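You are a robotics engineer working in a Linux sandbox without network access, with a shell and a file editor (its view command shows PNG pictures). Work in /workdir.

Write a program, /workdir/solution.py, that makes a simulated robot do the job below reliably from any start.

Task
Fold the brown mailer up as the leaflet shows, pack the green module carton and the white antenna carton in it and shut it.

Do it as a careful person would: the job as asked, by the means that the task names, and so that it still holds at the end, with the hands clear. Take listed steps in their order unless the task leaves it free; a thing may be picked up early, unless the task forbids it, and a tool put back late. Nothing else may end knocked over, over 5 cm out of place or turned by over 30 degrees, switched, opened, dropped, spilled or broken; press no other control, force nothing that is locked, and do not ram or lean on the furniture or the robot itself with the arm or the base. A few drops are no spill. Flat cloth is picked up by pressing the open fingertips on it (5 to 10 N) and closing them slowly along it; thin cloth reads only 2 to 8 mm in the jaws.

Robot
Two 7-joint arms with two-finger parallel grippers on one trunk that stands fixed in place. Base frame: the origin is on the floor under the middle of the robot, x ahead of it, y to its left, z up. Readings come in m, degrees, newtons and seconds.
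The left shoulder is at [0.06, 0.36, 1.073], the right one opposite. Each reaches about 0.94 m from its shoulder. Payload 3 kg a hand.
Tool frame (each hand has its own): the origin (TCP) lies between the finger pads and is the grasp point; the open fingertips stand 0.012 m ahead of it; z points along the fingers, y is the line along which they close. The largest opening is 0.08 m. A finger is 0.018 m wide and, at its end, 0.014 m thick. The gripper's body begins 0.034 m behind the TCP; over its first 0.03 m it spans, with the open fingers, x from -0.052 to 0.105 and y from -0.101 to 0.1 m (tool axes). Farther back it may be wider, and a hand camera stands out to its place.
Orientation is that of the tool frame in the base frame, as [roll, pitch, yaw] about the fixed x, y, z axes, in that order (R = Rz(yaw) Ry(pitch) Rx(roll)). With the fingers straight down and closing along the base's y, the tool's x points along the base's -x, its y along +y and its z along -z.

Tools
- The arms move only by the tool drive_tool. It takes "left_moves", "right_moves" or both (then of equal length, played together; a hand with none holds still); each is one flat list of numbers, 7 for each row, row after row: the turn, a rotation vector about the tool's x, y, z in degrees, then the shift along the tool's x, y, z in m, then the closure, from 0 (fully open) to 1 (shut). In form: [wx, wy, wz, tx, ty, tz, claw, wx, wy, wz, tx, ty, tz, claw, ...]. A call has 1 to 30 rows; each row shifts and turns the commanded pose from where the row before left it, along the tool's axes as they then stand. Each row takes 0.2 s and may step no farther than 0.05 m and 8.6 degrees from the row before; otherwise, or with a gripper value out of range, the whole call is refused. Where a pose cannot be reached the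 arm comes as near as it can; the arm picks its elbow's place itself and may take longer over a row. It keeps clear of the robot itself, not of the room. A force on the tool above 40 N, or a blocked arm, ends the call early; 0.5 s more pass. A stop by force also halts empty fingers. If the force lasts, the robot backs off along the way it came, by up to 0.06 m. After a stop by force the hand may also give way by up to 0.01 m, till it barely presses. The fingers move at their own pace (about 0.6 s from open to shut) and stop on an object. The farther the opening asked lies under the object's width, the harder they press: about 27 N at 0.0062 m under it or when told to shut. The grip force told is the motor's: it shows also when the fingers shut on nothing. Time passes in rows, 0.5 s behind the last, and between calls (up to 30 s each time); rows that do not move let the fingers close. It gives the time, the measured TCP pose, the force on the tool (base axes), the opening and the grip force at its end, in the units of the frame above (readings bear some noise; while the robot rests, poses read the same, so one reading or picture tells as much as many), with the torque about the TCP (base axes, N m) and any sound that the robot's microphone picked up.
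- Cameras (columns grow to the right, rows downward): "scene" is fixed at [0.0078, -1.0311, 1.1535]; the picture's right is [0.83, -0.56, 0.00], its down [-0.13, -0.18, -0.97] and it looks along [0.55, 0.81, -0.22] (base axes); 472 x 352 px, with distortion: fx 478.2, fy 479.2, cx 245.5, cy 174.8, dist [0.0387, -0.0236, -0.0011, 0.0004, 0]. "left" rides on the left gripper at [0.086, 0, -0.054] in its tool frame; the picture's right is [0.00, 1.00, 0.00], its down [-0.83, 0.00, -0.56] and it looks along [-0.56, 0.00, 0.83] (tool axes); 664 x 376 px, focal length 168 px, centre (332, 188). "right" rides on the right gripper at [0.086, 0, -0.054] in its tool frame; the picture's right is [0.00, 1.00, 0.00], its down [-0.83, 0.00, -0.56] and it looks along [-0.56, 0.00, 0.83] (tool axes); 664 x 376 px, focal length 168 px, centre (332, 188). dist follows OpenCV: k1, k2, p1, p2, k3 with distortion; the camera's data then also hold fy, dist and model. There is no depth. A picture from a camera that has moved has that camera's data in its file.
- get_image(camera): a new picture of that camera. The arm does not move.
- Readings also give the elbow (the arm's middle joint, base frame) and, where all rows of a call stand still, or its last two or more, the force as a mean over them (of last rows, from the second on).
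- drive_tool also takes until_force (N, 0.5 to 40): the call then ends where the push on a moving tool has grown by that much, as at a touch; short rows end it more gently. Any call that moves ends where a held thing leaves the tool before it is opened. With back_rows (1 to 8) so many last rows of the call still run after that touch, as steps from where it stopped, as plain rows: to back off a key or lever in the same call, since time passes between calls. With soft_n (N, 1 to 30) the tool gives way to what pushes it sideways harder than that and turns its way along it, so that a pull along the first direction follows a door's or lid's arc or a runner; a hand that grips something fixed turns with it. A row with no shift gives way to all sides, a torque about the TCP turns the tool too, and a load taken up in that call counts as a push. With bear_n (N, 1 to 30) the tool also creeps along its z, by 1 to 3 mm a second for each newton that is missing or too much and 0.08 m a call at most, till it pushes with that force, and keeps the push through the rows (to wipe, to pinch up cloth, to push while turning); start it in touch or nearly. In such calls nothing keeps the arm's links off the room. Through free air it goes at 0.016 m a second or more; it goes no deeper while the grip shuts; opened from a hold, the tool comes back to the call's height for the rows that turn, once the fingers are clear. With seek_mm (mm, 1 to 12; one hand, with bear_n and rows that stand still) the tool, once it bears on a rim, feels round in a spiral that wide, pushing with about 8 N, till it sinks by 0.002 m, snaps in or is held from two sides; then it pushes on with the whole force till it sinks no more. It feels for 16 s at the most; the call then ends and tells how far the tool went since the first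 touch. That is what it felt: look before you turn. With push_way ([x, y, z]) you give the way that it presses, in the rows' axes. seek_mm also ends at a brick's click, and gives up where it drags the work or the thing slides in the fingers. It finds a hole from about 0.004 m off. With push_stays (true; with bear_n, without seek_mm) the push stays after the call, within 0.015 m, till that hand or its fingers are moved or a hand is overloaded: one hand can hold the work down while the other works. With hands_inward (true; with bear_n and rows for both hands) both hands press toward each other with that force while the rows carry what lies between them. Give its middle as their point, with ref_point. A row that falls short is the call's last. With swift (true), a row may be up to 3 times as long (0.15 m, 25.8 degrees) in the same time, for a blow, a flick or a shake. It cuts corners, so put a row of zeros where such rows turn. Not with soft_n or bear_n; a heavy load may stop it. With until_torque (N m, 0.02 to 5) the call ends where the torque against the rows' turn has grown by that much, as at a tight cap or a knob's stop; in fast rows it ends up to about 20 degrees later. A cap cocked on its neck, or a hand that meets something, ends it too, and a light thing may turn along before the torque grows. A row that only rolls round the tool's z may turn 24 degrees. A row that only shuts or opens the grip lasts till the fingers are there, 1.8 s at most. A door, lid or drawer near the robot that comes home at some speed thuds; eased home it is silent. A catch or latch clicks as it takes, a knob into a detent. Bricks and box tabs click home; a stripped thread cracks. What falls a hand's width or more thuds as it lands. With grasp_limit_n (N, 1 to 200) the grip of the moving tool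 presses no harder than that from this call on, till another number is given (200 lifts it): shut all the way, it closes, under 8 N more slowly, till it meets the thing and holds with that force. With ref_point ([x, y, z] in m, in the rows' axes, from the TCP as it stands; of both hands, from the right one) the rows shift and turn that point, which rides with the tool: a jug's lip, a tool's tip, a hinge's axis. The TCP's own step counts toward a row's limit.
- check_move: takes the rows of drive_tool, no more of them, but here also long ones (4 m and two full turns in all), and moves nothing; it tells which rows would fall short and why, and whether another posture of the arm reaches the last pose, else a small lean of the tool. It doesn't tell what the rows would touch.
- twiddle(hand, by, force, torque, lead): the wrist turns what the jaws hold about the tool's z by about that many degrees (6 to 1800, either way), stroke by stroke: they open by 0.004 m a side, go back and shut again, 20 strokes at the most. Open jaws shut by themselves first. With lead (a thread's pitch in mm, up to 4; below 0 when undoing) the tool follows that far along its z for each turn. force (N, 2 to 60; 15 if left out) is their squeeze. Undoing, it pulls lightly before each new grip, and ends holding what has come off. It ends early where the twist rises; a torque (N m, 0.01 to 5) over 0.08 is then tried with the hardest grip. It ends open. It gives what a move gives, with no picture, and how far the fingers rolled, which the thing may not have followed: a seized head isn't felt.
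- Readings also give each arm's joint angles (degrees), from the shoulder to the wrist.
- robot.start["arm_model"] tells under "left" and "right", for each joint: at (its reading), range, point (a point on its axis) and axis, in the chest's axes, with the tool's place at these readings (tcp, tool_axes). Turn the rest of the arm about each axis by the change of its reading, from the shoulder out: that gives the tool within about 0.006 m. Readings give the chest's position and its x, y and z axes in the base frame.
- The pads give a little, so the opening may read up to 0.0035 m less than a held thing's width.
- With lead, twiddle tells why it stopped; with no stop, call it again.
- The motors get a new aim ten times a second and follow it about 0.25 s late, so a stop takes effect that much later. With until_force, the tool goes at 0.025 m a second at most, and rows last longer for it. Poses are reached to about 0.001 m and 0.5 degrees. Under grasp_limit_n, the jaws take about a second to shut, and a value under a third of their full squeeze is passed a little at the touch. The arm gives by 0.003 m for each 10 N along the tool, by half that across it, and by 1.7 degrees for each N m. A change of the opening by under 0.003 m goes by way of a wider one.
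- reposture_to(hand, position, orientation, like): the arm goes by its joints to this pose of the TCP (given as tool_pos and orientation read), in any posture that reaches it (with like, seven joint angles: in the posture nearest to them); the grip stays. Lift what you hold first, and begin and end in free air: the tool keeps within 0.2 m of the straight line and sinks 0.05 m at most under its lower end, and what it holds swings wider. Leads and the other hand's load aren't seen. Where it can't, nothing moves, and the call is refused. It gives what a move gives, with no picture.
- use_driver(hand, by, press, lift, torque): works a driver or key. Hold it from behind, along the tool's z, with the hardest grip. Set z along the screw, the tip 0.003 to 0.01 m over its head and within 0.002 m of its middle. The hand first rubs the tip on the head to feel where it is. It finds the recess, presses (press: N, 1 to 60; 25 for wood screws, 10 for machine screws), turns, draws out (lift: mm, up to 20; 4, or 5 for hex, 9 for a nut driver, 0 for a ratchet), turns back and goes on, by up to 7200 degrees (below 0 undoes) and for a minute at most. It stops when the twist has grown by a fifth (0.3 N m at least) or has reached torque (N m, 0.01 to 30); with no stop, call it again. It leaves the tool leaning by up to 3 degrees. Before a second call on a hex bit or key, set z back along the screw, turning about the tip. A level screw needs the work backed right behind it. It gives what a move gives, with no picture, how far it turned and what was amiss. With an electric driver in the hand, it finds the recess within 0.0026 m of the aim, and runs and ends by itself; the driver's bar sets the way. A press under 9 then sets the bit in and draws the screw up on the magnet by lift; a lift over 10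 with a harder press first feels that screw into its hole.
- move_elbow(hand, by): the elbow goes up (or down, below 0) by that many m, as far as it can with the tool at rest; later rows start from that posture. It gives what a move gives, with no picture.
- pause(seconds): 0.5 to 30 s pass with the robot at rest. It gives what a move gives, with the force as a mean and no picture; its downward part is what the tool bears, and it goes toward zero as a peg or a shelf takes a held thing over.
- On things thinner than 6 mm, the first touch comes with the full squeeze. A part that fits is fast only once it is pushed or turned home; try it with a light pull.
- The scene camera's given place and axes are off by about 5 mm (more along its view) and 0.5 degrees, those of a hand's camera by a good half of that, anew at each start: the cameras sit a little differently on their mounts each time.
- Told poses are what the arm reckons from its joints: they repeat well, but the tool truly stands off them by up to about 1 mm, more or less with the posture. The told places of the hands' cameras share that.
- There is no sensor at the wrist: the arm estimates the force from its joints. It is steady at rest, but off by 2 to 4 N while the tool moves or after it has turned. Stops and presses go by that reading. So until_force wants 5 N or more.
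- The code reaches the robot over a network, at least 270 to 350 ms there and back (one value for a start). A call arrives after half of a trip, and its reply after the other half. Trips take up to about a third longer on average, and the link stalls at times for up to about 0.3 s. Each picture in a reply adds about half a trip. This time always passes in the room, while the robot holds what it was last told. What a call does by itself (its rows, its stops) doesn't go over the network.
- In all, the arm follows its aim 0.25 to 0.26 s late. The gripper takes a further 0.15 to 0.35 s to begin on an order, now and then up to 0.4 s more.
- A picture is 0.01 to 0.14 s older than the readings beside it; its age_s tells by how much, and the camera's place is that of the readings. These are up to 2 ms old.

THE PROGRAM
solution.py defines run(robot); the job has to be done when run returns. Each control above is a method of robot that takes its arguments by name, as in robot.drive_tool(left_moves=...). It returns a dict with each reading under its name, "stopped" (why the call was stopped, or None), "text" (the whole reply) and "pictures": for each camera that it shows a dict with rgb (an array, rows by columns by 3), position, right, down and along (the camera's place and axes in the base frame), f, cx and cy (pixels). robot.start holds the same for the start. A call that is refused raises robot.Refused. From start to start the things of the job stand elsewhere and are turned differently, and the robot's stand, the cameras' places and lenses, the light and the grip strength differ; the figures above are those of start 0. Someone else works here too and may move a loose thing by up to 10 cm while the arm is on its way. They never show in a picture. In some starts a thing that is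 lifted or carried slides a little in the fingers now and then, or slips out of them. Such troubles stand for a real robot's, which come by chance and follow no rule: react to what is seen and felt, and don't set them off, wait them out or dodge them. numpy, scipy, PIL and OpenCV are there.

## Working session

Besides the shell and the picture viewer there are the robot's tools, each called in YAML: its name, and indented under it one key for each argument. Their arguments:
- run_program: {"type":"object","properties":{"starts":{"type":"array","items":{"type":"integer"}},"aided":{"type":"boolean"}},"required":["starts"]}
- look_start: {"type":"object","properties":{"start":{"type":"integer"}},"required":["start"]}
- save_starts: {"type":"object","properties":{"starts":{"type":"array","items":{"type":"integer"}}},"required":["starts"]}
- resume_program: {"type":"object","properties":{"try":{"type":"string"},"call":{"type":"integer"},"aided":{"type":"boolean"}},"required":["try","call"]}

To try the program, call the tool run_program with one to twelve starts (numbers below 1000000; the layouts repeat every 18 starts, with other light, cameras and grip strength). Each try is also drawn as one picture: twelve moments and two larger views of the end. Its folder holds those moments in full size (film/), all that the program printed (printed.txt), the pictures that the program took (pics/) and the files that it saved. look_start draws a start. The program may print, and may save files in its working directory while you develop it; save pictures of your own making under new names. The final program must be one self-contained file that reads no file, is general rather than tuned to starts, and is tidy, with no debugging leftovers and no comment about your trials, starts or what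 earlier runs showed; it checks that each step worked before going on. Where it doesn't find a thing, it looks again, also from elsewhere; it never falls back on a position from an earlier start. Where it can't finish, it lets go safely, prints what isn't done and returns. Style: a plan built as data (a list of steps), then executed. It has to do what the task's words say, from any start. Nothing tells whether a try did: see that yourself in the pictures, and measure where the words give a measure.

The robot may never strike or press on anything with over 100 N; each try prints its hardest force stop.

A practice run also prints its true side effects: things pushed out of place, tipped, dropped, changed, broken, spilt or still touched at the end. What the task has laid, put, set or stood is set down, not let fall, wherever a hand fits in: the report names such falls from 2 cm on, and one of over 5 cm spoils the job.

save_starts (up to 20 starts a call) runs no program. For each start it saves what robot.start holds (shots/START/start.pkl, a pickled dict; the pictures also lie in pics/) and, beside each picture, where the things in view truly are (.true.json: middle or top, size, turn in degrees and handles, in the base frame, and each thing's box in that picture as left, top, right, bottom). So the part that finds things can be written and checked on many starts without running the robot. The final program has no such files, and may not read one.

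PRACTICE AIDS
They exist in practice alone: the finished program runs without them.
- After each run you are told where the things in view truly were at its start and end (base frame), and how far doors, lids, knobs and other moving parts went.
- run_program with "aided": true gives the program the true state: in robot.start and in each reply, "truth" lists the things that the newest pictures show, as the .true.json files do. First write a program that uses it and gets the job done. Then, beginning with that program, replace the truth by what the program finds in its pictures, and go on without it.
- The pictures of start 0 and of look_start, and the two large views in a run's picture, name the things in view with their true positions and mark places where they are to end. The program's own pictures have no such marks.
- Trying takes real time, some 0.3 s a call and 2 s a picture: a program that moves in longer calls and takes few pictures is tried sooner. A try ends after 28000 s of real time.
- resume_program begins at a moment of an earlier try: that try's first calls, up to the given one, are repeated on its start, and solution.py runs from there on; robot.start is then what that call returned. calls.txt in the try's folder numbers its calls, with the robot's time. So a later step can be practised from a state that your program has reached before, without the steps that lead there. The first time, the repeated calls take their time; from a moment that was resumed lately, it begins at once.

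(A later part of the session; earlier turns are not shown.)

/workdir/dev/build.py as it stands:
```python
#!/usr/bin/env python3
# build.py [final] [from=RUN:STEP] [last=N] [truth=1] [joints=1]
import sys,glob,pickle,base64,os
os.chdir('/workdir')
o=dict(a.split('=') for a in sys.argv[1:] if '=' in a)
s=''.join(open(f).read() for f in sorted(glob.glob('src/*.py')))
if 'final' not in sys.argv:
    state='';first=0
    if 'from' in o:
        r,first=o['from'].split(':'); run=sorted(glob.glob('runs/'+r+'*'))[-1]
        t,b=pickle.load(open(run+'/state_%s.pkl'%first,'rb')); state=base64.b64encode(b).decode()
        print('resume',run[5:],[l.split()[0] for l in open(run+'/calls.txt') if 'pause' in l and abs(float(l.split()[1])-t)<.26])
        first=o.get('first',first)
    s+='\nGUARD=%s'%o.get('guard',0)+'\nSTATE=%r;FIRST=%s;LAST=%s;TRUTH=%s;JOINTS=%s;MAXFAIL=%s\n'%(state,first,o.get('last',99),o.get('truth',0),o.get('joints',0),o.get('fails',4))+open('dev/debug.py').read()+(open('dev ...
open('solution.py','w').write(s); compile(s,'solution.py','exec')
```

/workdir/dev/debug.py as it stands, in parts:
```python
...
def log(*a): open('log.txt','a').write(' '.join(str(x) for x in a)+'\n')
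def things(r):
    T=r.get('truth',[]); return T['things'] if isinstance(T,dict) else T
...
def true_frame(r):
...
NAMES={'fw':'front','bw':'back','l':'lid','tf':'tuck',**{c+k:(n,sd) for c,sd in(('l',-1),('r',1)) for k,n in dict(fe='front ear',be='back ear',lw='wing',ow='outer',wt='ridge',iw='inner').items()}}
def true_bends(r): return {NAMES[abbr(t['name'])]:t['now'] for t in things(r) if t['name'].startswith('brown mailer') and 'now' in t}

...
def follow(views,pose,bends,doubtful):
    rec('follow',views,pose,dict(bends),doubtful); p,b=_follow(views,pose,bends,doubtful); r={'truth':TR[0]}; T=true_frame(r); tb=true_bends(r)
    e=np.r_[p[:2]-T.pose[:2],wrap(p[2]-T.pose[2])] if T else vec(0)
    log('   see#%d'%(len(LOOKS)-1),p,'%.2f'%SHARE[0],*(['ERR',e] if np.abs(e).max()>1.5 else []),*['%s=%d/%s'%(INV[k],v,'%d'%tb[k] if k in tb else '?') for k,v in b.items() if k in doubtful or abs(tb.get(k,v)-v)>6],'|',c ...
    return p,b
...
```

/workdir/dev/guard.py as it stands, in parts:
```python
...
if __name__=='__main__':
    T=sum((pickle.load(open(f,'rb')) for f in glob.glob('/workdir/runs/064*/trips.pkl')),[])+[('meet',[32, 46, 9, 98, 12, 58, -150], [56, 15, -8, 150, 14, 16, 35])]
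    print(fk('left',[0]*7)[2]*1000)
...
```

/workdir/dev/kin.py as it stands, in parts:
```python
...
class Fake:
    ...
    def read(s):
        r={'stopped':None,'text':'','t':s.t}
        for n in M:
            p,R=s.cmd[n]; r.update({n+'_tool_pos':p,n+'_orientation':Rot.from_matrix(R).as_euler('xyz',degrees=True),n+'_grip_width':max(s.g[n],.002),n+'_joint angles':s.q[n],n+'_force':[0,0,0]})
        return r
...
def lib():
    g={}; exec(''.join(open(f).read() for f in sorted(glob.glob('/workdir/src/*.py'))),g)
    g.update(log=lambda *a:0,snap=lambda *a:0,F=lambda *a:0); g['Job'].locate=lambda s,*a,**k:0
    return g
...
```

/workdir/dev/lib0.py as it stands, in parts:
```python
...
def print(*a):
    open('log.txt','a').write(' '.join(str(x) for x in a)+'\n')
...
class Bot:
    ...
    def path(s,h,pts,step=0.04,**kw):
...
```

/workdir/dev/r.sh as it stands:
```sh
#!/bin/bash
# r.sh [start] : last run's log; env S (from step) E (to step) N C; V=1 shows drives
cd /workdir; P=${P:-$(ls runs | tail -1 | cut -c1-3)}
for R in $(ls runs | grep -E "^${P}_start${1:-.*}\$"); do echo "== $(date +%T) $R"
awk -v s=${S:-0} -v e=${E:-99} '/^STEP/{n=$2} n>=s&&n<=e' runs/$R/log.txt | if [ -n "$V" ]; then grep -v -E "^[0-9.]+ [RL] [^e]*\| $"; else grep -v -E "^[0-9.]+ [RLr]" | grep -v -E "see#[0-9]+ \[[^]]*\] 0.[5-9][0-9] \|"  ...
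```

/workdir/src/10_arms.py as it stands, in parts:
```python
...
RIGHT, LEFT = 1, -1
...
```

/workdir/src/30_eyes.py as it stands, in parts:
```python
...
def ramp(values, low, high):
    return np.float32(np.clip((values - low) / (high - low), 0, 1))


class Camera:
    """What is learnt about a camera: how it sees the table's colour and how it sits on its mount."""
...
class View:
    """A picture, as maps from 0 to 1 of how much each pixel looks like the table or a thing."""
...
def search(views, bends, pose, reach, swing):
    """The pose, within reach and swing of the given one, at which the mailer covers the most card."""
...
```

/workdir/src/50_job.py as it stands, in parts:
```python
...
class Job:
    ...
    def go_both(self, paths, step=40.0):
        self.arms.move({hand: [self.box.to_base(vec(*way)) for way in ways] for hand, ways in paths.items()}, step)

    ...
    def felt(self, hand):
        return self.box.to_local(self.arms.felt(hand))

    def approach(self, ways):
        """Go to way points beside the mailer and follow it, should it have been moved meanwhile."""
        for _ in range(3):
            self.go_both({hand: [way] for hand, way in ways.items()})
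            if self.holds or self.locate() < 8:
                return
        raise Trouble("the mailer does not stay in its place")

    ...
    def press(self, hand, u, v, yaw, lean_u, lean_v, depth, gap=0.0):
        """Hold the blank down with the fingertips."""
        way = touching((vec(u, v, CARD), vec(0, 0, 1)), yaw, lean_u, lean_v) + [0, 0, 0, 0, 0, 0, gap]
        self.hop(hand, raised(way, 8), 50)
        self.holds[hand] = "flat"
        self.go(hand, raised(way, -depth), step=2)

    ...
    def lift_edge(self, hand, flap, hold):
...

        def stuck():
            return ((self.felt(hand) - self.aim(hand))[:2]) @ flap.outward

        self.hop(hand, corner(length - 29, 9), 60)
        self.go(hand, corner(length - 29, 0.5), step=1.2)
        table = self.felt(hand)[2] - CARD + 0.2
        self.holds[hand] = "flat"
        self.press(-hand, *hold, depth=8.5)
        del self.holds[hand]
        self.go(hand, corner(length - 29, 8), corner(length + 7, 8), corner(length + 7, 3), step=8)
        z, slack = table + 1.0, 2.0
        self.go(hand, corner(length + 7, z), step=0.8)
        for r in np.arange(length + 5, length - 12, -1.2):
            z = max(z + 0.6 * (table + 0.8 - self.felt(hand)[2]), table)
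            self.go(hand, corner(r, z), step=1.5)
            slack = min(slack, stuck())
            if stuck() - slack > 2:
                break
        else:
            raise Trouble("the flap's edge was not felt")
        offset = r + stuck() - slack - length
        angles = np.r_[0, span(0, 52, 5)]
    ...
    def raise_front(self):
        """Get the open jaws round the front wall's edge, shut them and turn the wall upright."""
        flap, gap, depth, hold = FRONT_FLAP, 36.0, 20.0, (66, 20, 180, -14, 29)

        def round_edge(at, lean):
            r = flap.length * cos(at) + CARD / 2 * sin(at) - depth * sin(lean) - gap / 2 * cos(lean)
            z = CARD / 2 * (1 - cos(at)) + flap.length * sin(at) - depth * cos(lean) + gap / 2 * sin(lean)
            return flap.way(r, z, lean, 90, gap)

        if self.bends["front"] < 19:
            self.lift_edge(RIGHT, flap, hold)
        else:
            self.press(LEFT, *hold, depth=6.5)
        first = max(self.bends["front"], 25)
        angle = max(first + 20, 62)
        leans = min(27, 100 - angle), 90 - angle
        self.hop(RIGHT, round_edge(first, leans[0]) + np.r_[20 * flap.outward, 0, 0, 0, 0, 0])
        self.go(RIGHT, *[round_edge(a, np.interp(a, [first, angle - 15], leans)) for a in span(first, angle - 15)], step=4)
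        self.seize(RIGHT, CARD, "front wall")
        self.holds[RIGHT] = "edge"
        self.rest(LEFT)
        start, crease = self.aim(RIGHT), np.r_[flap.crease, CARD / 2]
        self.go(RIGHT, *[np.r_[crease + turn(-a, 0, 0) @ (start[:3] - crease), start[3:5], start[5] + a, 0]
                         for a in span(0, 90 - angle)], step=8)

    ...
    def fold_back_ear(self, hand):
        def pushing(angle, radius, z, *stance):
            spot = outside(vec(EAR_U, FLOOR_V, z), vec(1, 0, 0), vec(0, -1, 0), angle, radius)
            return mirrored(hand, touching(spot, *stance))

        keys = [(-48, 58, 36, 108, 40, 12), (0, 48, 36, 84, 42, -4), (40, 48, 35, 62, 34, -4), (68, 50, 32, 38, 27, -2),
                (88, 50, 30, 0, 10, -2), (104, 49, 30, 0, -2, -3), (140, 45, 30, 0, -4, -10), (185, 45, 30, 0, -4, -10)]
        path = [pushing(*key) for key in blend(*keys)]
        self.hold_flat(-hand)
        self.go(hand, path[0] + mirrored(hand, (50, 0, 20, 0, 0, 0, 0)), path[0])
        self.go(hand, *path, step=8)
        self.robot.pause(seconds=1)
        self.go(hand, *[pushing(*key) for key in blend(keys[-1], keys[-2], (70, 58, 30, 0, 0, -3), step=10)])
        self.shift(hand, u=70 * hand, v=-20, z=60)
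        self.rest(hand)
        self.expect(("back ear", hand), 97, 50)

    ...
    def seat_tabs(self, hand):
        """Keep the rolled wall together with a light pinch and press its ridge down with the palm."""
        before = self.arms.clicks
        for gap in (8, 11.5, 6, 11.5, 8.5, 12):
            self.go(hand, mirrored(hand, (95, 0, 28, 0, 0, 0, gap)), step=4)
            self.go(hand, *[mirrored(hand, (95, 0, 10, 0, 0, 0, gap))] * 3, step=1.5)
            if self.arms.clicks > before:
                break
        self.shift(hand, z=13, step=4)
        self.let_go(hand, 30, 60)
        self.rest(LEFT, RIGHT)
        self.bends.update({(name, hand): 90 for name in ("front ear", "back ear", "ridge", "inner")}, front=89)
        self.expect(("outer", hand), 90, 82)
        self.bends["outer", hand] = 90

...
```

```bash
cd /workdir && python3 - <<'E'
p='/workdir/src/50_job.py'; s=open(p).read()
s=s.replace("(88, 50, 30, 0, 10, -2), (104, 49, 30, 0, -2, -3)","(88, 52, 30, 0, 10, -4), (104, 50, 30, 0, -2, -5)")
s=s.replace("self.press(-hand, *hold, depth=8.5)","self.press(-hand, *hold, depth=10)").replace("self.press(LEFT, *hold, depth=6.5)","self.press(LEFT, *hold, depth=7)")
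s=s.replace("z = max(z + 0.6 * (table + 0.8 - self.felt(hand)[2]), table)","z = max(z + 0.6 * (table + 0.6 - self.felt(hand)[2]), table - 0.3)")
s=s.replace('''        for _ in range(3):
            self.go_both({hand: [way] for hand, way in ways.items()})''','''        for _ in range(2):
            self.go_both({hand: [way] for hand, way in ways.items()})''')
s=s.replace('''"ridge", "inner")}, front=89)''','''"ridge", "inner")}, front=90, back=90)
        self.bends["lid"] = self.bends["lid"] or 1''')
open(p,'w').write(s)
E
python3 dev/dry.py 425 465 | cut -c1-120;python3 dev/clear.py 8 lim=15; python3 dev/build.py truth=1 fails=2 guard=1
```

```text
425.0 766 4:11rJ4 s4 | 5:16lJ7 | 6:29rJ7 | 7:13rJ4 | 8:14rJ4 s6 | 9:8rJ4 | 10:14lJ4 s6 | 11:8lJ4 | 12:18rJ4 | 14:8lJ4 | 
465.0 765 4:15rJ4 | 5:17lJ7 | 6:27rJ7 | 7:19rJ4 | 8:21rJ4 | 9:13rJ4 | 10:21lJ4 | 11:13lJ4 | 12:24rJ4 | 14:15lJ4 | 15:15r
8 r.j7-Rwing 4@131,13,30; r.j7-lid -21@49,54,30; r.cam-front 8@52,41,30; r.j7-tuck -17@49,54,30; r.body-Rwing -11@49,54,30; r.body-back 7@49,51,30;
```

run_program:
  starts: [20,23,24,33]
  aided: true

```text
start 20: the program ran to its end; ended at 955 s after 504 calls; force stops 0; side effects: none; picture: runs/066_start20/film.png
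truly, at the start (base frame, m): brown mailer middle [0.489, -0.092, 0.741], turned -81.0 degrees; green module carton middle [0.684, 0.345, 0.749], turned 178.0 degrees; brown mailer inside top [0.493, -0.091, 0.743], turned -81.0 degrees; white antenna carton middle [0.594, -0.328, 0.749], turned -107.0 degrees; brown mailer left inner wall middle [0.457, 0.105, 0.741], turned to 0.0 degrees (shut 90.0, open 0.0); brown mailer left wall top middle [0.463, 0.071, 0.741], turned to 0.0 degrees (shut 90.0, open 0.0); brown mailer left back ear middle [0.56, 0.044, 0.741], turned to 0.0 degrees (shut 90.0, open 0.0); brown mailer left outer wall middle [0.468, 0.037, 0.741], turned to 0.0 degrees (shut 90.0, open 0.0); brown mailer left lid wing middle [0.654, 0.047, 0.741], turned to 0.0 degrees (shut 90.0, open 0.0); brown mailer left front ear middle [0.379, 0.015, 0.741], turned to -0.0 degrees (shut 90.0, open 0.0); brown mailer right inner wall middle [0.521, -0.288, 0.741], turned to 0.0 degrees (shut 90.0, open 0.0); brown mailer right wall top middle [0.515, -0.254, 0.741], turned to 0.0 degrees (shut 90.0, open 0.0); brown mailer right outer wall middle [0.51, -0.22, 0.741], turned to 0.0 degrees (shut 90.0, open 0.0); brown mailer back wall middle [0.581, -0.077, 0.741], turned to -0.0 degrees (shut 90.0, open 0.0); brown mailer right back ear middle [0.599, -0.198, 0.741], turned to 0.0 degrees (shut 90.0, open 0.0); brown mailer right front ear middle [0.418, -0.227, 0.741], turned to -0.0 degrees (shut 90.0, open 0.0)
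truly, at the end (base frame, m): brown mailer right wall top middle [0.471, -0.114, 0.805], turned to 88.8 degrees (shut 90.0, open 0.0); blue test plug middle [0.659, 0.455, 0.746], turned 90.0 degrees; brown mailer right outer wall middle [0.471, -0.118, 0.773], turned to 89.6 degrees (shut 90.0, open 0.0); brown mailer left wall top middle [0.461, 0.076, 0.805], turned to 88.6 degrees (shut 90.0, open 0.0); blue test plug middle [0.659, 0.495, 0.746], turned 90.0 degrees; brown mailer left outer wall middle [0.461, 0.079, 0.773], turned to 89.6 degrees (shut 90.0, open 0.0); grey test plug middle [0.659, 0.515, 0.746], turned 90.0 degrees; brown mailer left inner wall middle [0.461, 0.072, 0.774], turned to 90.7 degrees (shut 90.0, open 0.0); brown mailer lid middle [0.466, -0.019, 0.802], turned to 90.7 degrees (shut 90.0, open 0.0); grey test plug middle [0.659, 0.555, 0.746], turned 90.0 degrees; brown mailer back wall middle [0.527, -0.016, 0.773], turned to 91.2 degrees (shut 90.0, open 0.0); blue test lead middle [0.78, 0.475, 0.743]; black test plug middle [0.659, 0.575, 0.746], turned 90.0 degrees; brown mailer front wall middle [0.404, -0.023, 0.773], turned to 89.1 degrees (shut 90.0, open 0.0); grey test lead middle [0.78, 0.535, 0.743]; black test plug middle [0.659, 0.615, 0.746], turned 90.0 degrees
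truly, parts that move: brown mailer left inner wall turns from 90 (shut) to 0 (open) degrees: 0 at the start, 0 to 109.2 on the way, 90.7 at the end; brown mailer left wall top turns from 90 (shut) to 0 (open) degrees: 0 at the start, -0.5 to 98.3 on the way, 88.6 at the end; brown mailer left back ear turns from 90 (shut) to 0 (open) degrees: 0 at the start, -45 to 172 on the way, 89.6 at the end; brown mailer left outer wall turns from 90 (shut) to 0 (open) degrees: 0 at the start, -3.6 to 90.4 on the way, 89.6 at the end; brown mailer left lid wing turns from 90 (shut) to 0 (open) degrees: 0 at the start, -1.5 to 172 on the way, 96.4 at the end; brown mailer left front ear turns from 90 (shut) to 0 (open) degrees: -0 at the start, -48.9 to 172 on the way, 89.5 at the end; brown mailer right inner wall turns from 90 (shut) to 0 (open) degrees: 0 at the start, -0.1 to 98.5 on the way, 90.5 at the end; brown mailer right wall top turns from 90 (shut) to 0 (open) degrees: 0 at the start, -0.5 to 97.9 on the way, 88.8 at the end
Trouble in 'make room': the white carton is not in the jaws
The mailer is folded, packed and shut.

start 23: the program ran to its end; ended at 1095 s after 578 calls; force stops 1, the hardest at 40 N; side effects: none; picture: runs/066_start23/film.png
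truly, at the start (base frame, m): brown mailer middle [0.501, -0.032, 0.741], turned -55.0 degrees; green module carton middle [0.547, 0.277, 0.749], turned 129.0 degrees; brown mailer inside top [0.504, -0.029, 0.743], turned -55.0 degrees; white antenna carton middle [0.629, -0.326, 0.749], turned -32.0 degrees; brown mailer left lid wing middle [0.588, 0.166, 0.741], turned to 0.0 degrees (shut 90.0, open 0.0); brown mailer left back ear middle [0.504, 0.121, 0.741], turned to 0.0 degrees (shut 90.0, open 0.0); brown mailer left wall top middle [0.405, 0.103, 0.741], turned to 0.0 degrees (shut 90.0, open 0.0); brown mailer lid middle [0.651, 0.075, 0.741], turned to -0.0 degrees (shut 90.0, open 0.0); brown mailer left outer wall middle [0.425, 0.074, 0.741], turned to 0.0 degrees (shut 90.0, open 0.0); brown mailer left inner wall middle [0.385, 0.131, 0.741], turned to 0.0 degrees (shut 90.0, open 0.0); brown mailer back wall middle [0.577, 0.022, 0.741], turned to -0.0 degrees (shut 90.0, open 0.0); brown mailer tuck flap middle [0.722, 0.126, 0.741], turned to -0.0 degrees (shut 90.0, open 0.0); brown mailer right front ear middle [0.497, -0.184, 0.741], turned to -0.0 degrees (shut 90.0, open 0.0); brown mailer right inner wall middle [0.616, -0.194, 0.741], turned to 0.0 degrees (shut 90.0, open 0.0); blue test plug middle [0.609, 0.405, 0.746], turned 90.0 degrees; brown mailer right wall top middle [0.596, -0.166, 0.741], turned to 0.0 degrees (shut 90.0, open 0.0)
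truly, at the end (base frame, m): brown mailer right wall top middle [0.5, -0.131, 0.805], turned to 87.0 degrees (shut 90.0, open 0.0); brown mailer right lid wing middle [0.503, -0.121, 0.82], turned to 95.4 degrees (shut 90.0, open 0.0); brown mailer right outer wall middle [0.5, -0.134, 0.773], turned to 89.6 degrees (shut 90.0, open 0.0); grey test plug middle [0.609, 0.505, 0.746], turned 90.0 degrees; blue test lead middle [0.73, 0.425, 0.743]; brown mailer left wall top middle [0.497, 0.059, 0.804], turned to 90.5 degrees (shut 90.0, open 0.0); brown mailer left lid wing middle [0.5, 0.048, 0.82], turned to 98.0 degrees (shut 90.0, open 0.0); brown mailer lid middle [0.516, -0.036, 0.839], turned to 59.5 degrees (shut 90.0, open 0.0); brown mailer left outer wall middle [0.497, 0.063, 0.773], turned to 89.6 degrees (shut 90.0, open 0.0); brown mailer tuck flap middle [0.44, -0.037, 0.88], turned to 20.9 degrees (shut 90.0, open 0.0); brown mailer left inner wall middle [0.497, 0.056, 0.773], turned to 88.9 degrees (shut 90.0, open 0.0); grey test lead middle [0.73, 0.485, 0.743]; red test plug middle [0.609, -0.55, 0.746], turned 90.0 degrees; black test plug middle [0.609, 0.565, 0.746], turned 90.0 degrees; brown mailer front wall middle [0.438, -0.037, 0.773], turned to 91.1 degrees (shut 90.0, open 0.0); red test plug middle [0.609, -0.59, 0.746], turned 90.0 degrees
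truly, parts that move: brown mailer left lid wing turns from 90 (shut) to 0 (open) degrees: 0 at the start, -1.5 to 170.1 on the way, 98 at the end; brown mailer left back ear turns from 90 (shut) to 0 (open) degrees: 0 at the start, -41.2 to 172 on the way, 89.5 at the end; brown mailer left wall top turns from 90 (shut) to 0 (open) degrees: 0 at the start, -0.6 to 98.3 on the way, 90.5 at the end; brown mailer lid turns from 90 (shut) to 0 (open) degrees: -0 at the start, -1.4 to 94.3 on the way, 59.5 at the end; brown mailer left outer wall turns from 90 (shut) to 0 (open) degrees: 0 at the start, -2.7 to 90.4 on the way, 89.6 at the end; brown mailer left inner wall turns from 90 (shut) to 0 (open) degrees: 0 at the start, 0 to 110 on the way, 88.9 at the end; brown mailer back wall turns from 90 (shut) to 0 (open) degrees: -0 at the start, -0 to 151.2 on the way, 85.5 at the end; brown mailer tuck flap turns from 90 (shut) to 0 (open) degrees: -0 at the start, -1.1 to 106.3 on the way, 20.9 at the end
Trouble in 'fold the front wall': stopped in row 11 (right hand): the force on the tool passed its limit at 40 N (the readings are from after the stop); the commanded pose is now the measured one
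Trouble in 'shut the lid': the panel stands at 55 degrees

start 24: the program ran to its end; ended at 932 s after 508 calls; force stops 0; side effects: none; picture: runs/066_start24/film.png
truly, at the start (base frame, m): brown mailer middle [0.65, -0.063, 0.741], turned 161.0 degrees; green module carton middle [0.745, 0.304, 0.749], turned 111.0 degrees; brown mailer inside top [0.648, -0.067, 0.743], turned 161.0 degrees; white antenna carton middle [0.714, -0.39, 0.749], turned 102.0 degrees; brown mailer right front ear middle [0.564, 0.063, 0.741], turned to -0.0 degrees (shut 90.0, open 0.0); brown mailer tuck flap middle [0.561, -0.32, 0.741], turned to -0.0 degrees (shut 90.0, open 0.0); brown mailer right lid wing middle [0.485, -0.203, 0.741], turned to 0.0 degrees (shut 90.0, open 0.0); brown mailer lid middle [0.59, -0.238, 0.741], turned to 0.0 degrees (shut 90.0, open 0.0); brown mailer right inner wall middle [0.461, 0.002, 0.741], turned to 0.0 degrees (shut 90.0, open 0.0); brown mailer right wall top middle [0.494, -0.009, 0.741], turned to 0.0 degrees (shut 90.0, open 0.0); brown mailer right outer wall middle [0.527, -0.021, 0.741], turned to 0.0 degrees (shut 90.0, open 0.0); brown mailer front wall middle [0.68, 0.025, 0.741], turned to 0.0 degrees (shut 90.0, open 0.0); brown mailer right back ear middle [0.504, -0.11, 0.741], turned to 0.0 degrees (shut 90.0, open 0.0); brown mailer back wall middle [0.619, -0.151, 0.741], turned to -0.0 degrees (shut 90.0, open 0.0); brown mailer left lid wing middle [0.694, -0.274, 0.741], turned to 0.0 degrees (shut 90.0, open 0.0); blue test plug middle [0.709, 0.405, 0.746], turned 90.0 degrees
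truly, at the end (base frame, m): brown mailer left wall top middle [0.469, 0.109, 0.805], turned to 88.6 degrees (shut 90.0, open 0.0); blue test plug middle [0.709, 0.405, 0.746], turned 90.0 degrees; brown mailer left outer wall middle [0.469, 0.113, 0.773], turned to 89.6 degrees (shut 90.0, open 0.0); brown mailer left inner wall middle [0.469, 0.105, 0.774], turned to 90.8 degrees (shut 90.0, open 0.0); brown mailer right wall top middle [0.465, -0.081, 0.805], turned to 80.5 degrees (shut 90.0, open 0.0); blue test plug middle [0.709, 0.445, 0.746], turned 90.0 degrees; brown mailer right outer wall middle [0.465, -0.084, 0.773], turned to 89.6 degrees (shut 90.0, open 0.0); grey test plug middle [0.709, 0.465, 0.746], turned 90.0 degrees; brown mailer right inner wall middle [0.465, -0.077, 0.775], turned to 98.8 degrees (shut 90.0, open 0.0); grey test plug middle [0.709, 0.505, 0.746], turned 90.0 degrees; black test plug middle [0.709, 0.525, 0.746], turned 90.0 degrees; brown mailer lid middle [0.467, 0.014, 0.803], turned to 90.1 degrees (shut 90.0, open 0.0); brown mailer back wall middle [0.528, 0.013, 0.773], turned to 91.2 degrees (shut 90.0, open 0.0); red test plug middle [0.709, -0.55, 0.746], turned 90.0 degrees; blue test lead middle [0.83, 0.425, 0.743]; black test plug middle [0.709, 0.565, 0.746], turned 90.0 degrees
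truly, parts that move: brown mailer right front ear turns from 90 (shut) to 0 (open) degrees: -0 at the start, -45.5 to 172 on the way, 89.5 at the end; brown mailer tuck flap turns from 90 (shut) to 0 (open) degrees: -0 at the start, -2.4 to 107.7 on the way, 89.5 at the end; brown mailer right lid wing turns from 90 (shut) to 0 (open) degrees: 0 at the start, -1.5 to 172 on the way, 96.9 at the end; brown mailer lid turns from 90 (shut) to 0 (open) degrees: 0 at the start, -1.3 to 90.1 on the way, 90.1 at the end; brown mailer right inner wall turns from 90 (shut) to 0 (open) degrees: 0 at the start, -0.1 to 108.7 on the way, 98.8 at the end; brown mailer right wall top turns from 90 (shut) to 0 (open) degrees: 0 at the start, -0.4 to 88.8 on the way, 80.5 at the end; brown mailer right outer wall turns from 90 (shut) to 0 (open) degrees: 0 at the start, 0 to 90.4 on the way, 89.6 at the end; brown mailer front wall turns from 90 (shut) to 0 (open) degrees: 0 at the start, -3.1 to 152.6 on the way, 89.1 at the end
The mailer is folded, packed and shut.

start 33: the program ran to its end; ended at 721 s after 392 calls; force stops 3, the hardest at 44 N; side effects: trial box front is still touched; trial box left inner is still touched; picture: runs/066_start33/film.png
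truly, at the start (base frame, m): brown mailer middle [0.538, 0.004, 0.741], turned -70.0 degrees; green module carton middle [0.604, 0.268, 0.749], turned 74.0 degrees; brown mailer inside top [0.542, 0.006, 0.743], turned -70.0 degrees; white antenna carton middle [0.815, -0.248, 0.749], turned -87.0 degrees; brown mailer left lid wing middle [0.674, 0.173, 0.741], turned to 0.0 degrees (shut 90.0, open 0.0); brown mailer left back ear middle [0.582, 0.151, 0.741], turned to 0.0 degrees (shut 90.0, open 0.0); brown mailer left inner wall middle [0.469, 0.191, 0.741], turned to 0.0 degrees (shut 90.0, open 0.0); brown mailer left wall top middle [0.481, 0.159, 0.741], turned to 0.0 degrees (shut 90.0, open 0.0); brown mailer left outer wall middle [0.493, 0.126, 0.741], turned to 0.0 degrees (shut 90.0, open 0.0); brown mailer lid middle [0.711, 0.069, 0.741], turned to 0.0 degrees (shut 90.0, open 0.0); brown mailer back wall middle [0.626, 0.037, 0.741], turned to -0.0 degrees (shut 90.0, open 0.0); brown mailer tuck flap middle [0.793, 0.099, 0.741], turned to -0.0 degrees (shut 90.0, open 0.0); blue test plug middle [0.709, 0.455, 0.746], turned 90.0 degrees; brown mailer left front ear middle [0.41, 0.087, 0.741], turned to -0.0 degrees (shut 90.0, open 0.0); blue test plug middle [0.709, 0.495, 0.746], turned 90.0 degrees; grey test plug middle [0.709, 0.515, 0.746], turned 90.0 degrees
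truly, at the end (base frame, m): brown mailer middle [0.481, 0.0, 0.742], turned -91.0 degrees; green module carton middle [0.641, 0.281, 0.749], turned 180.0 degrees; brown mailer inside top [0.485, 0.0, 0.743], turned -91.0 degrees; white antenna carton middle [0.815, -0.248, 0.749], turned -87.0 degrees; brown mailer left inner wall middle [0.483, 0.097, 0.804], turned to 40.8 degrees (shut 90.0, open 0.0); brown mailer left wall top middle [0.484, 0.13, 0.797], turned to 74.4 degrees (shut 90.0, open 0.0); brown mailer left front ear middle [0.449, 0.092, 0.772], turned to 97.8 degrees (shut 90.0, open 0.0); brown mailer left back ear middle [0.519, 0.092, 0.773], turned to 94.4 degrees (shut 90.0, open 0.0); brown mailer left outer wall middle [0.484, 0.115, 0.768], turned to 57.6 degrees (shut 90.0, open 0.0); brown mailer front wall middle [0.42, 0.002, 0.773], turned to 90.1 degrees (shut 90.0, open 0.0); brown mailer right wall top middle [0.479, -0.095, 0.805], turned to 88.6 degrees (shut 90.0, open 0.0); brown mailer right inner wall middle [0.479, -0.091, 0.774], turned to 90.7 degrees (shut 90.0, open 0.0); brown mailer right outer wall middle [0.479, -0.098, 0.773], turned to 89.6 degrees (shut 90.0, open 0.0); brown mailer left lid wing middle [0.551, 0.109, 0.865], turned to 0.5 degrees (shut 90.0, open 0.0); brown mailer right back ear middle [0.514, -0.096, 0.773], turned to 89.5 degrees (shut 90.0, open 0.0); brown mailer back wall middle [0.544, -0.001, 0.773], turned to 87.4 degrees (shut 90.0, open 0.0)
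truly, parts that move: brown mailer left lid wing turns from 90 (shut) to 0 (open) degrees: 0 at the start, -1.5 to 0.6 on the way, 0.5 at the end; brown mailer left back ear turns from 90 (shut) to 0 (open) degrees: 0 at the start, -43.3 to 171.6 on the way, 94.4 at the end; brown mailer left inner wall turns from 90 (shut) to 0 (open) degrees: 0 at the start, 0 to 95.5 on the way, 40.8 at the end; brown mailer left wall top turns from 90 (shut) to 0 (open) degrees: 0 at the start, -0.6 to 98.2 on the way, 74.4 at the end; brown mailer left outer wall turns from 90 (shut) to 0 (open) degrees: 0 at the start, -3.1 to 90.3 on the way, 57.6 at the end; brown mailer lid turns from 90 (shut) to 0 (open) degrees: 0 at the start, -0.2 to 4.6 on the way, 0 at the end; brown mailer back wall turns from 90 (shut) to 0 (open) degrees: -0 at the start, -0.4 to 151.7 on the way, 87.4 at the end; brown mailer tuck flap turns from 90 (shut) to 0 (open) degrees: -0 at the start, -0 to -0 on the way, 0 at the end
Trouble in 'lock the left side wall': stopped in row 12 (left hand): the force on the tool passed its limit at 40 N (the readings are from after the stop); the commanded pose is now the measured one
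Trouble in 'lock the left side wall': stopped in row 10 (left hand): the force on the tool passed its limit at 44 N (the readings are from after the stop); the commanded pose is now the measured one
```

```bash
cd /workdir && cat > dev/s.py <<'E'
# compact summary of a run's logs: s.py [prefix] [start]
import sys,glob,re,os,time
P=sys.argv[1] if len(sys.argv)>1 and sys.argv[1]!='-' else sorted(os.listdir('/workdir/runs'))[-1][:3]
for f in sorted(glob.glob('/workdir/runs/%s_start%s/log.txt'%(P,sys.argv[2] if len(sys.argv)>2 else '*'))):
    o=[];step='';said=set();t=0
    def say(x):
        global step
        o.append(step+x); step=''
    for l in open(f):
        if l.startswith('STEP'): step='\n S%s '%l.split()[1] if 0 else '[S%s] '%l.split()[1]; last=l.split()[1],l.split()[-1]
        elif l.startswith('FAIL'): say('\n  FAIL '+re.sub(r'\(the readings.*|\[\[.*','',l[14:150]).strip()+'\n')
        elif 'GUARD' in l and l.split()[2]=='12': say(l.strip())
        elif 'see#' in l:
            h=l.split('|')[0]; m=re.search(r'see#(\d+) \[(.*?)\] (\S+)',h); e=re.search(r'ERR \[(.*?)\]',h); x=[]
            if e and max(abs(float(v)) for v in e[1].split())>2.9: x.append('ERR '+' '.join(e[1].split()))
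            if float(m[3])<.5: x.append(m[3])
            for k,a,b in re.findall(r'(\w+)=(-?\d+)/(-?\d+)',h):
                if abs(int(a)-int(b))>(18 if k[-1]=='e' else 7) and (k,int(b)//6) not in said: x.append('%s=%s/%s'%(k,a,b)); said.add((k,int(b)//6))
            if x: say('#%s '%m[1]+' '.join(x))
        elif 'carton#' in l:
            e=re.findall(r'\[(.*?)\]',l)
            if 'None' in l or max(abs(float(v)) for v in e[-1].split())>3: say(' '.join(l.split()))
        elif 'among#' in l or 'NOTE' in l or 'Error' in l: say(l.strip())
        elif 'stopped' in l: say('stop@'+l.split()[0])
        elif 'thud' in l: say('THUD@'+l.split()[0])
    print('==',f.split('/')[3],'last',*last,time.strftime('%H:%M'),'\n',*o)
E
python3 dev/s.py
```

```text
== 066_start20 last 22 954.4 06:48 
 [S1] carton#4 white [ 544.2 -211.7 106.4] 0.57 [-44.8 193.3 34.4] carton#5 white [ 437.9 -142.3 140.3] 0.58 [-151.1 262.7 68.3] carton#6 white [808.3 -49.8 99.3] 0.51 [219.3 355.2 27.3] carton#7 white [726.8 23.2 141.6] 0.64 [137.8 428.2 69.6] 
  FAIL the white carton is not in the jaws')
 [S16] among#33 True [S17] among#37 True [S20] #41 rlw=118/97 [S21] #43 llw=105/96 #44 l=100/90
== 066_start23 last 21 1019.8 06:48 
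 [S7] stop@297.5 
  FAIL stopped in row 11 (right hand): the force on the tool passed its limit at 40 N
 [S13] carton#20 green None 0.00 [0.] [S16] carton#26 green None 0.00 [0.] among#30 True [S17] among#34 True [S19] #37 rlw=106/96 [S20] #39 rlw=108/95 [S21] #41 tf=90/22 llw=109/98 
  FAIL the panel stands at 55 degrees')
 [S21] 
  FAIL the panel stands at 54 degrees')

== 066_start24 last 22 932.1 06:48 
 [S10] #16 rbe=108/76 [S13] carton#19 green None 0.00 [0.] [S14] #22 rwt=90/81 riw=90/98 [S16] carton#25 green None 0.00 [0.] among#29 True [S17] among#33 True [S20] #37 rlw=113/97 [S21] #40 l=103/90
== 066_start33 last 15 678.5 06:48 
 [S8] #13 0.44 bw=84/72 [S15] stop@595.7 
  FAIL stopped in row 12 (left hand): the force on the tool passed its limit at 40 N
 #23 low=32/51 lwt=115/55 liw=0/54 [S15] stop@657.8 
  FAIL stopped in row 10 (left hand): the force on the tool passed its limit at 44 N
 #25 liw=0/37 [S15] stop@719.3 
  FAIL stopped in row 11 (left hand): the force on the tool passed its limit at 43 N
```

```bash
cd /workdir && V=1 S=15 E=15 C=150 dev/r.sh 33 | head -0; awk '$1>574 && $1<597' runs/066_start33/log.txt | cut -c1-150; echo; for s in 20 23 24 33; do echo $s; grep -E "^[0-9.]+ [RL] -?(81|95) 0 " runs/066_start$s/log.txt | cut -c1-120 | head -12 | grep -v " 23 0 0 0"; done; awk '$1>285 && $1<298' runs/066_start23/log.txt | cut -c1-150
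```

```text
579.6 L -113 0 115 0 -12 0 0 | low=85
584.7 L -102 0 64 0 0 0 50 err [-0.3  0.3  1.2] | liw=11 low=76 lwt=93
588.1 L -81 0 38 0 0 0 41 | lbe=91 lfe=93 liw=32 low=89 lwt=98
590.8 L -95 0 35 0 0 0 9 err [ 1.3 -0.8 -1.3] w17.0 | box=(479,1,742,-1,0) lfe=90 liw=82 lwt=84
592.3 L -95 0 28 0 0 0 8 err [ 1.  -0.3  4.7] w16.7 | liw=84
595.7 L -95 0 10 0 0 0 8 err [ 1.8  2.1 18.6] w15.6 | liw=94 lwt=76 stopped in row 12 (left hand): the force on the tool passed its limit at 40 N (the

20
526.9 R 81 0 38 0 0 0 41 | bw=86 rbe=89 rfe=94 riw=33 row=89 rwt=98
529.3 R 95 0 35 0 0 0 9 err [-2.2 -0.9 -0.6] w14.8 | box=(468,-24,742,1,0) rfe=90 riw=93 rwt=77
531.4 R 95 0 28 0 0 0 8 err [-0.   0.9  2.9] w9.6 | riw=98 rwt=82 heard: click, click
535.4 R 95 0 10 0 0 0 8 err [ 0.   1.2 10.1] w9.6 | riw=91 rwt=89
541.6 R 95 0 83 0 0 0 30 | 
596.0 L -81 0 38 0 0 0 41 err [ 0.4 -0.3  1.4] | lbe=91 lfe=91 liw=32 low=89 lwt=98
598.7 L -95 0 35 0 0 0 9 err [ 1.1 -1.5 -0.9] w16.3 | box=(467,-21,742,1,0) liw=86 lwt=82
600.4 L -95 0 28 0 0 0 8 err [-1.   0.5  4.6] w10.4 | liw=109 lwt=69
604.4 L -95 0 10 0 0 0 8 err [-1.6  1.6 10.1] w10.0 | liw=91 lwt=89 heard: click, click
23
581.3 R 81 0 38 0 0 0 41 | bw=85 rbe=90 rfe=96 riw=35 row=89 rwt=95
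583.7 R 95 0 35 0 0 0 9 | rfe=90 riw=109 rwt=71
585.9 R 95 0 28 0 0 0 8 err [ 0.1 -0.4  5.6] w9.2 | riw=100 rwt=80 heard: click, click
589.9 R 95 0 10 0 0 0 8 err [ 0.3  1.6 10. ] w9.5 | riw=93 rwt=87
595.9 R 95 0 83 0 0 0 30 | 
648.8 L -81 0 38 0 0 0 41 | bw=87 lbe=92 lfe=95 liw=32 low=89 lwt=98
651.9 L -95 0 35 0 0 0 9 | lbe=90 lfe=90 liw=110 lwt=70
653.6 L -95 0 28 0 0 0 8 err [-0.3  0.2  2.6] w9.7 | liw=98 lwt=82 heard: click, click
657.6 L -95 0 10 0 0 0 8 err [-0.6  1.2 10. ] w9.5 | liw=91 lwt=90
24
514.9 R 81 0 38 0 0 0 41 | bw=84 rbe=90 rfe=96 riw=41 row=90 rwt=89
517.2 R 95 0 35 0 0 0 9 w12.0 | rfe=90 riw=102 rwt=71
518.7 R 95 0 28 0 0 0 8 err [ 0.2 -0.1  6.8] w10.1 | riw=109 rwt=69
522.6 R 95 0 10 0 0 0 8 err [0.9 2.5 9.8] w9.5 | riw=99 rwt=81 heard: click, click
527.8 R 95 0 83 0 0 0 30 | 
579.4 L -81 0 38 0 0 0 41 | bw=86 lbe=91 lfe=96 liw=32 low=90 lwt=98
582.0 L -95 0 35 0 0 0 9 w14.6 | box=(466,16,742,-1,0) lfe=90 liw=94 lwt=76
584.0 L -95 0 28 0 0 0 8 err [-0.9  0.2  3.1] w9.5 | liw=100 lwt=80 heard: click, click
587.9 L -95 0 10 0 0 0 8 err [-0.9  0.5  9.9] w9.5 | liw=91 lwt=89
33
520.9 R 81 0 38 0 0 0 41 err [-0.5 -0.1  1.4] | bw=86 rbe=91 rfe=94 riw=34 row=89 rwt=97
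523.6 R 95 0 35 0 0 0 9 w13.9 | box=(477,-2,742,-1,0) rfe=90 riw=97 rwt=75
525.2 R 95 0 28 0 0 0 8 err [0.1 1.  2.7] w9.5 | box=(479,-1,741,-2,0) riw=99 rwt=81 heard: click, click
529.2 R 95 0 10 0 0 0 8 err [0.1 1.  9.6] w9.5 | riw=91 rwt=90
534.9 R 95 0 83 0 0 0 30 | 
588.1 L -81 0 38 0 0 0 41 | lbe=91 lfe=93 liw=32 low=89 lwt=98
590.8 L -95 0 35 0 0 0 9 err [ 1.3 -0.8 -1.3] w17.0 | box=(479,1,742,-1,0) lfe=90 liw=82 lwt=84
592.3 L -95 0 28 0 0 0 8 err [ 1.  -0.3  4.7] w16.7 | liw=84
595.7 L -95 0 10 0 0 0 8 err [ 1.8  2.1 18.6] w15.6 | liw=94 lwt=76 stopped in row 12 (left hand): the force on the tool
657.8 L -81 0 38 0 0 0 41 err [-0.4  1.5 25.4  0.6  2.5 -0.2] w52.0 | lbe=97 lfe=99 liw=37 low=61 lwt=76 stopped in row 
291.4 R 30 -42 54 10 -1 -15 0 err [-0.1 -1.4 -0.5] | box=(467,-25,744,1,0) fw=117 low=-2
293.8 R 30 -27 45 0 0 -12 0 | box=(468,-25,742,1,0) fw=132 low=0
297.5 R 30 -12 26 0 0 -12 0 err [-0.  -3.8 10.2] w1.1 | box=(470,-25,741,2,0) fw=144 lfe=-18 rfe=-18 stopped in row 11 (right hand): the force on the 
```

```bash
cd /workdir && V=1 S=21 E=21 C=150 N=100 dev/r.sh 23 | head -18; V=1 S=21 E=21 C=150 dev/r.sh 20
```

```text
== 06:48:29 066_start23
STEP 21 shut the lid 938.0
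   see#40 [481.7 -25.5   3.8] 0.81 rlw=104/95 llw=104/98 | 
954.3 L -94 -10 72 90 -85 0 50 err [ 0.4 -0.7  2.9] | 
968.4 R 0 16 132 90 0 37 70 err [ 0.  -1.6  3.6] w71.2 | bw=91 l=32 tf=106
973.4 R 0 -19 76 90 0 -11 70 err [-0.2 -2.6  3.2] | G=(487,12,752,-175,0) W=(490,-57,752,5,0) box=(485,-24,741,5,0) bw=84 l=86 tf=66
977.0 R 0 -29 67 90 0 0 80 err [-0.2  0.1  2.9] | bw=87 l=88 tf=51
989.0 L -302 86 164 -71 -28 1 76 | tf=49
991.7 R 0 -29 102 90 0 0 80 | l=68 tf=51
995.7 R 0 -42 81 0 0 0 70 err [0.2 0.1 1.2] | G=(502,11,752,175,0) W=(494,-60,752,-5,0) box=(493,-26,741,-4,0) l=84 tf=58
999.2 R 0 -42 62 0 0 0 70 err [0.3 0.5 6.5] | l=92 tf=9
1007.3 R 0 -42 82 0 0 0 70 | l=85 tf=21
1012.8 R 279 60 170 86 20 -1 80 | G=(495,-3,752,-177,0) W=(496,-72,752,3,0) box=(490,-34,741,1,0) l=58
   see#41 [492.3 -33.7   0.7] 0.68 ERR [ 1.9  0.3 -0.2] l=55/58 tf=90/22 rlw=111/95 llw=109/98 | 
FAIL Trouble('the panel stands at 55 degrees') [[0, 6, 2, 136, 31, 41, -112], [15, 6, -13, 136, 33, 42, -113]]
   snap 112 
   see#42 [492.2 -33.8   0.8] 0.78 ERR [ 1.7  0.2 -0.1] l=55/58 tf=22/22 rlw=115/95 llw=111/98 | 
STEP 21 shut the lid 1019.8
== 06:48:29 066_start20
STEP 21 shut the lid 875.0
884.4 L -154 -10 110 90 -85 0 50 err [ 0.6  0.3 -1.3] | 
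   see#43 [468.2 -20.4   2.7] 0.84 rlw=108/97 llw=105/96 | 
891.4 L -93 -10 72 90 -85 0 50 err [-0.   0.8  2.9] | 
905.6 R 0 16 132 90 0 37 70 err [0.3 0.  2.2] w70.7 | bw=91 l=18 tf=108
910.6 R 0 -19 76 90 0 -11 70 err [-0.6 -0.7  3.2] w71.4 | l=65
914.2 R 0 -29 67 90 0 0 80 err [-0.4 -1.2  3.3] | l=84 tf=95
928.9 R 0 -29 102 90 0 0 80 err [-0.  -0.9  1.7] | 
932.8 R 0 -42 81 0 0 0 70 err [-0.3 -0.2  2.2] | 
936.3 R 0 -42 62 0 0 0 70 err [-0.4 -0.5  1.7] | l=91 tf=89
944.4 R 0 -42 82 0 0 0 70 err [ 0.  -0.6  1.3] | 
949.5 R 284 78 170 87 20 -1 80 err [ 0.2 -0.7  2. ] | 
951.2 reposture 1 [ 0.2 -0.4 -0.3 -0.2  0.  -0.2] [7, 6, -5, 135, 32, 42, -112]
   see#44 [466.7 -18.9   2.5] 0.87 l=100/90 rlw=108/97 llw=105/96 | 
```

```bash
cd /workdir && cat > dev/vis.py <<'E'
# offline replay of recorded vision calls
import sys,glob,pickle,time,numpy as np
from PIL import Image
import json
g={}; exec(''.join(open(f).read() for f in sorted(glob.glob('/workdir/src/*.py'))),g); globals().update({k:v for k,v in g.items() if k[0]!='_'})
src=open('/workdir/dev/debug.py').read()
for a,b in (('def things','_last='),('PIV=','LOOKS=')): exec(src[src.index(a):src.index(b)])
np.set_printoptions(precision=1,suppress=True,linewidth=200)
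INV={v:k for k,v in NAMES.items()}
def load(run): return pickle.load(open('/workdir/runs/%s/looks.pkl'%run,'rb'))
def files(run): return sorted([f for f in glob.glob('/workdir/runs/%s/pics/*.png'%run) if not f.split('/')[-1].startswith('000')],key=lambda f:int(f.split('/')[-1].split('_')[0]))
def views(run,L):
    fs=files(run); V=[]
    for i,n in L['n']:
        f=fs[i]; assert n in f,(f,n)
        p=json.load(open(f[:-4]+'.json')); p['rgb']=np.array(Image.open(f).convert('RGB')); c=Camera(1); c.__dict__.update(L['cams'][n]); V.append(View(p,c)); V[-1].rgb=p['rgb']
    return V
def runs(*pre): return [f.split('/')[3] for p in pre for f in sorted(glob.glob('/workdir/runs/%s*/looks.pkl'%p))]
def save(ims,cols=2,name='m'):
    H=max(i.shape[0] for i in ims);W=max(i.shape[1] for i in ims); M=np.zeros((H*-(-len(ims)//cols),W*cols,3),'u1')
    for k,i in enumerate(ims):
        if i.ndim==2: i=np.dstack([np.uint8(np.clip(i,0,1)*255)]*3)
        M[k//cols*H:k//cols*H+i.shape[0],k%cols*W:k%cols*W+i.shape[1]]=i
    Image.fromarray(M).save('/workdir/pics/%s.png'%name)
E
cat > /tmp/a.py <<'E'
import sys; sys.path.insert(0,'/workdir/dev')
from vis import *
r='066_start20'; L=load(r); ims=[]
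for k in (4,7):
    v,=views(r,L[k]); ims+=[v.rgb,v.maps['white']*ramp(v.light,.05,.3)]
save(ims)
for r,k in (('066_start20',43),('066_start23',40),('066_start24',39)):
    l=load(r)[k]; p,b=follow(views(r,l),*l['a']); t=true_bends(l); print(r,p-true_frame(l).pose,[(INV[n],round(b[n],1),t.get(n)) for n in ('back','lid','tuck')])
E
python3 /tmp/a.py; head -22 runs/066_start20/log.txt | tail -16 | cut -c1-150
```

```text
066_start20 [ 1.5 -1.3 -0.5] [('bw', 90, 86.2), ('l', np.float64(-6.3), -1.1), ('tf', np.float64(49.9), 47.3)]
066_start23 [ 1.  -1.5  0. ] [('bw', 90, 86.3), ('l', np.float64(-5.8), -0.9), ('tf', np.float64(50.1), 47.7)]
066_start24 [-1.4  0.3 -0.2] [('bw', 90, 86.7), ('l', np.float64(-7.0), -1.3), ('tf', np.float64(49.3), 46.4)]
STEP 1 make room 32.1
35.9 R 251 66 106 64 0 0 52 | 
37.4 R 251 66 46 64 0 0 52 | W=(591,-392,749,-108,0)
   carton#4 white [ 544.2 -211.7  106.4] 0.57 [-44.8 193.3  34.4]
40.1 R 127 35 46 97 0 0 52 | W=(589,-405,749,-108,0)
   carton#5 white [ 437.9 -142.3  140.3] 0.58 [-151.1  262.7   68.3]
45.5 R 41 -59 46 -49 0 0 52 | 
   carton#6 white [808.3 -49.8  99.3] 0.51 [219.3 355.2  27.3]
51.1 R 9 321 46 90 3 -15 52 err [0.4 0.4 1.4] | 
   carton#7 white [726.8  23.2 141.6] 0.64 [137.8 428.2  69.6]
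56.4 R -76 253 6 132 2 -4 52 | 
57.9 R -76 253 6 132 2 -4 0 | box=(491,-90,742,9,0)
FAIL Trouble('the white carton is not in the jaws') [[6, 6, -4, 136, 32, 42, -112], [28, 63, 3, 68, -4, 45, -110]]
   snap 17 
63.9 R 217 36 170 81 20 -3 80 err [-0.1  1.3 -1.1] | 
   see#8 [491.9 -90.4   9.4] 0.95 | 
```

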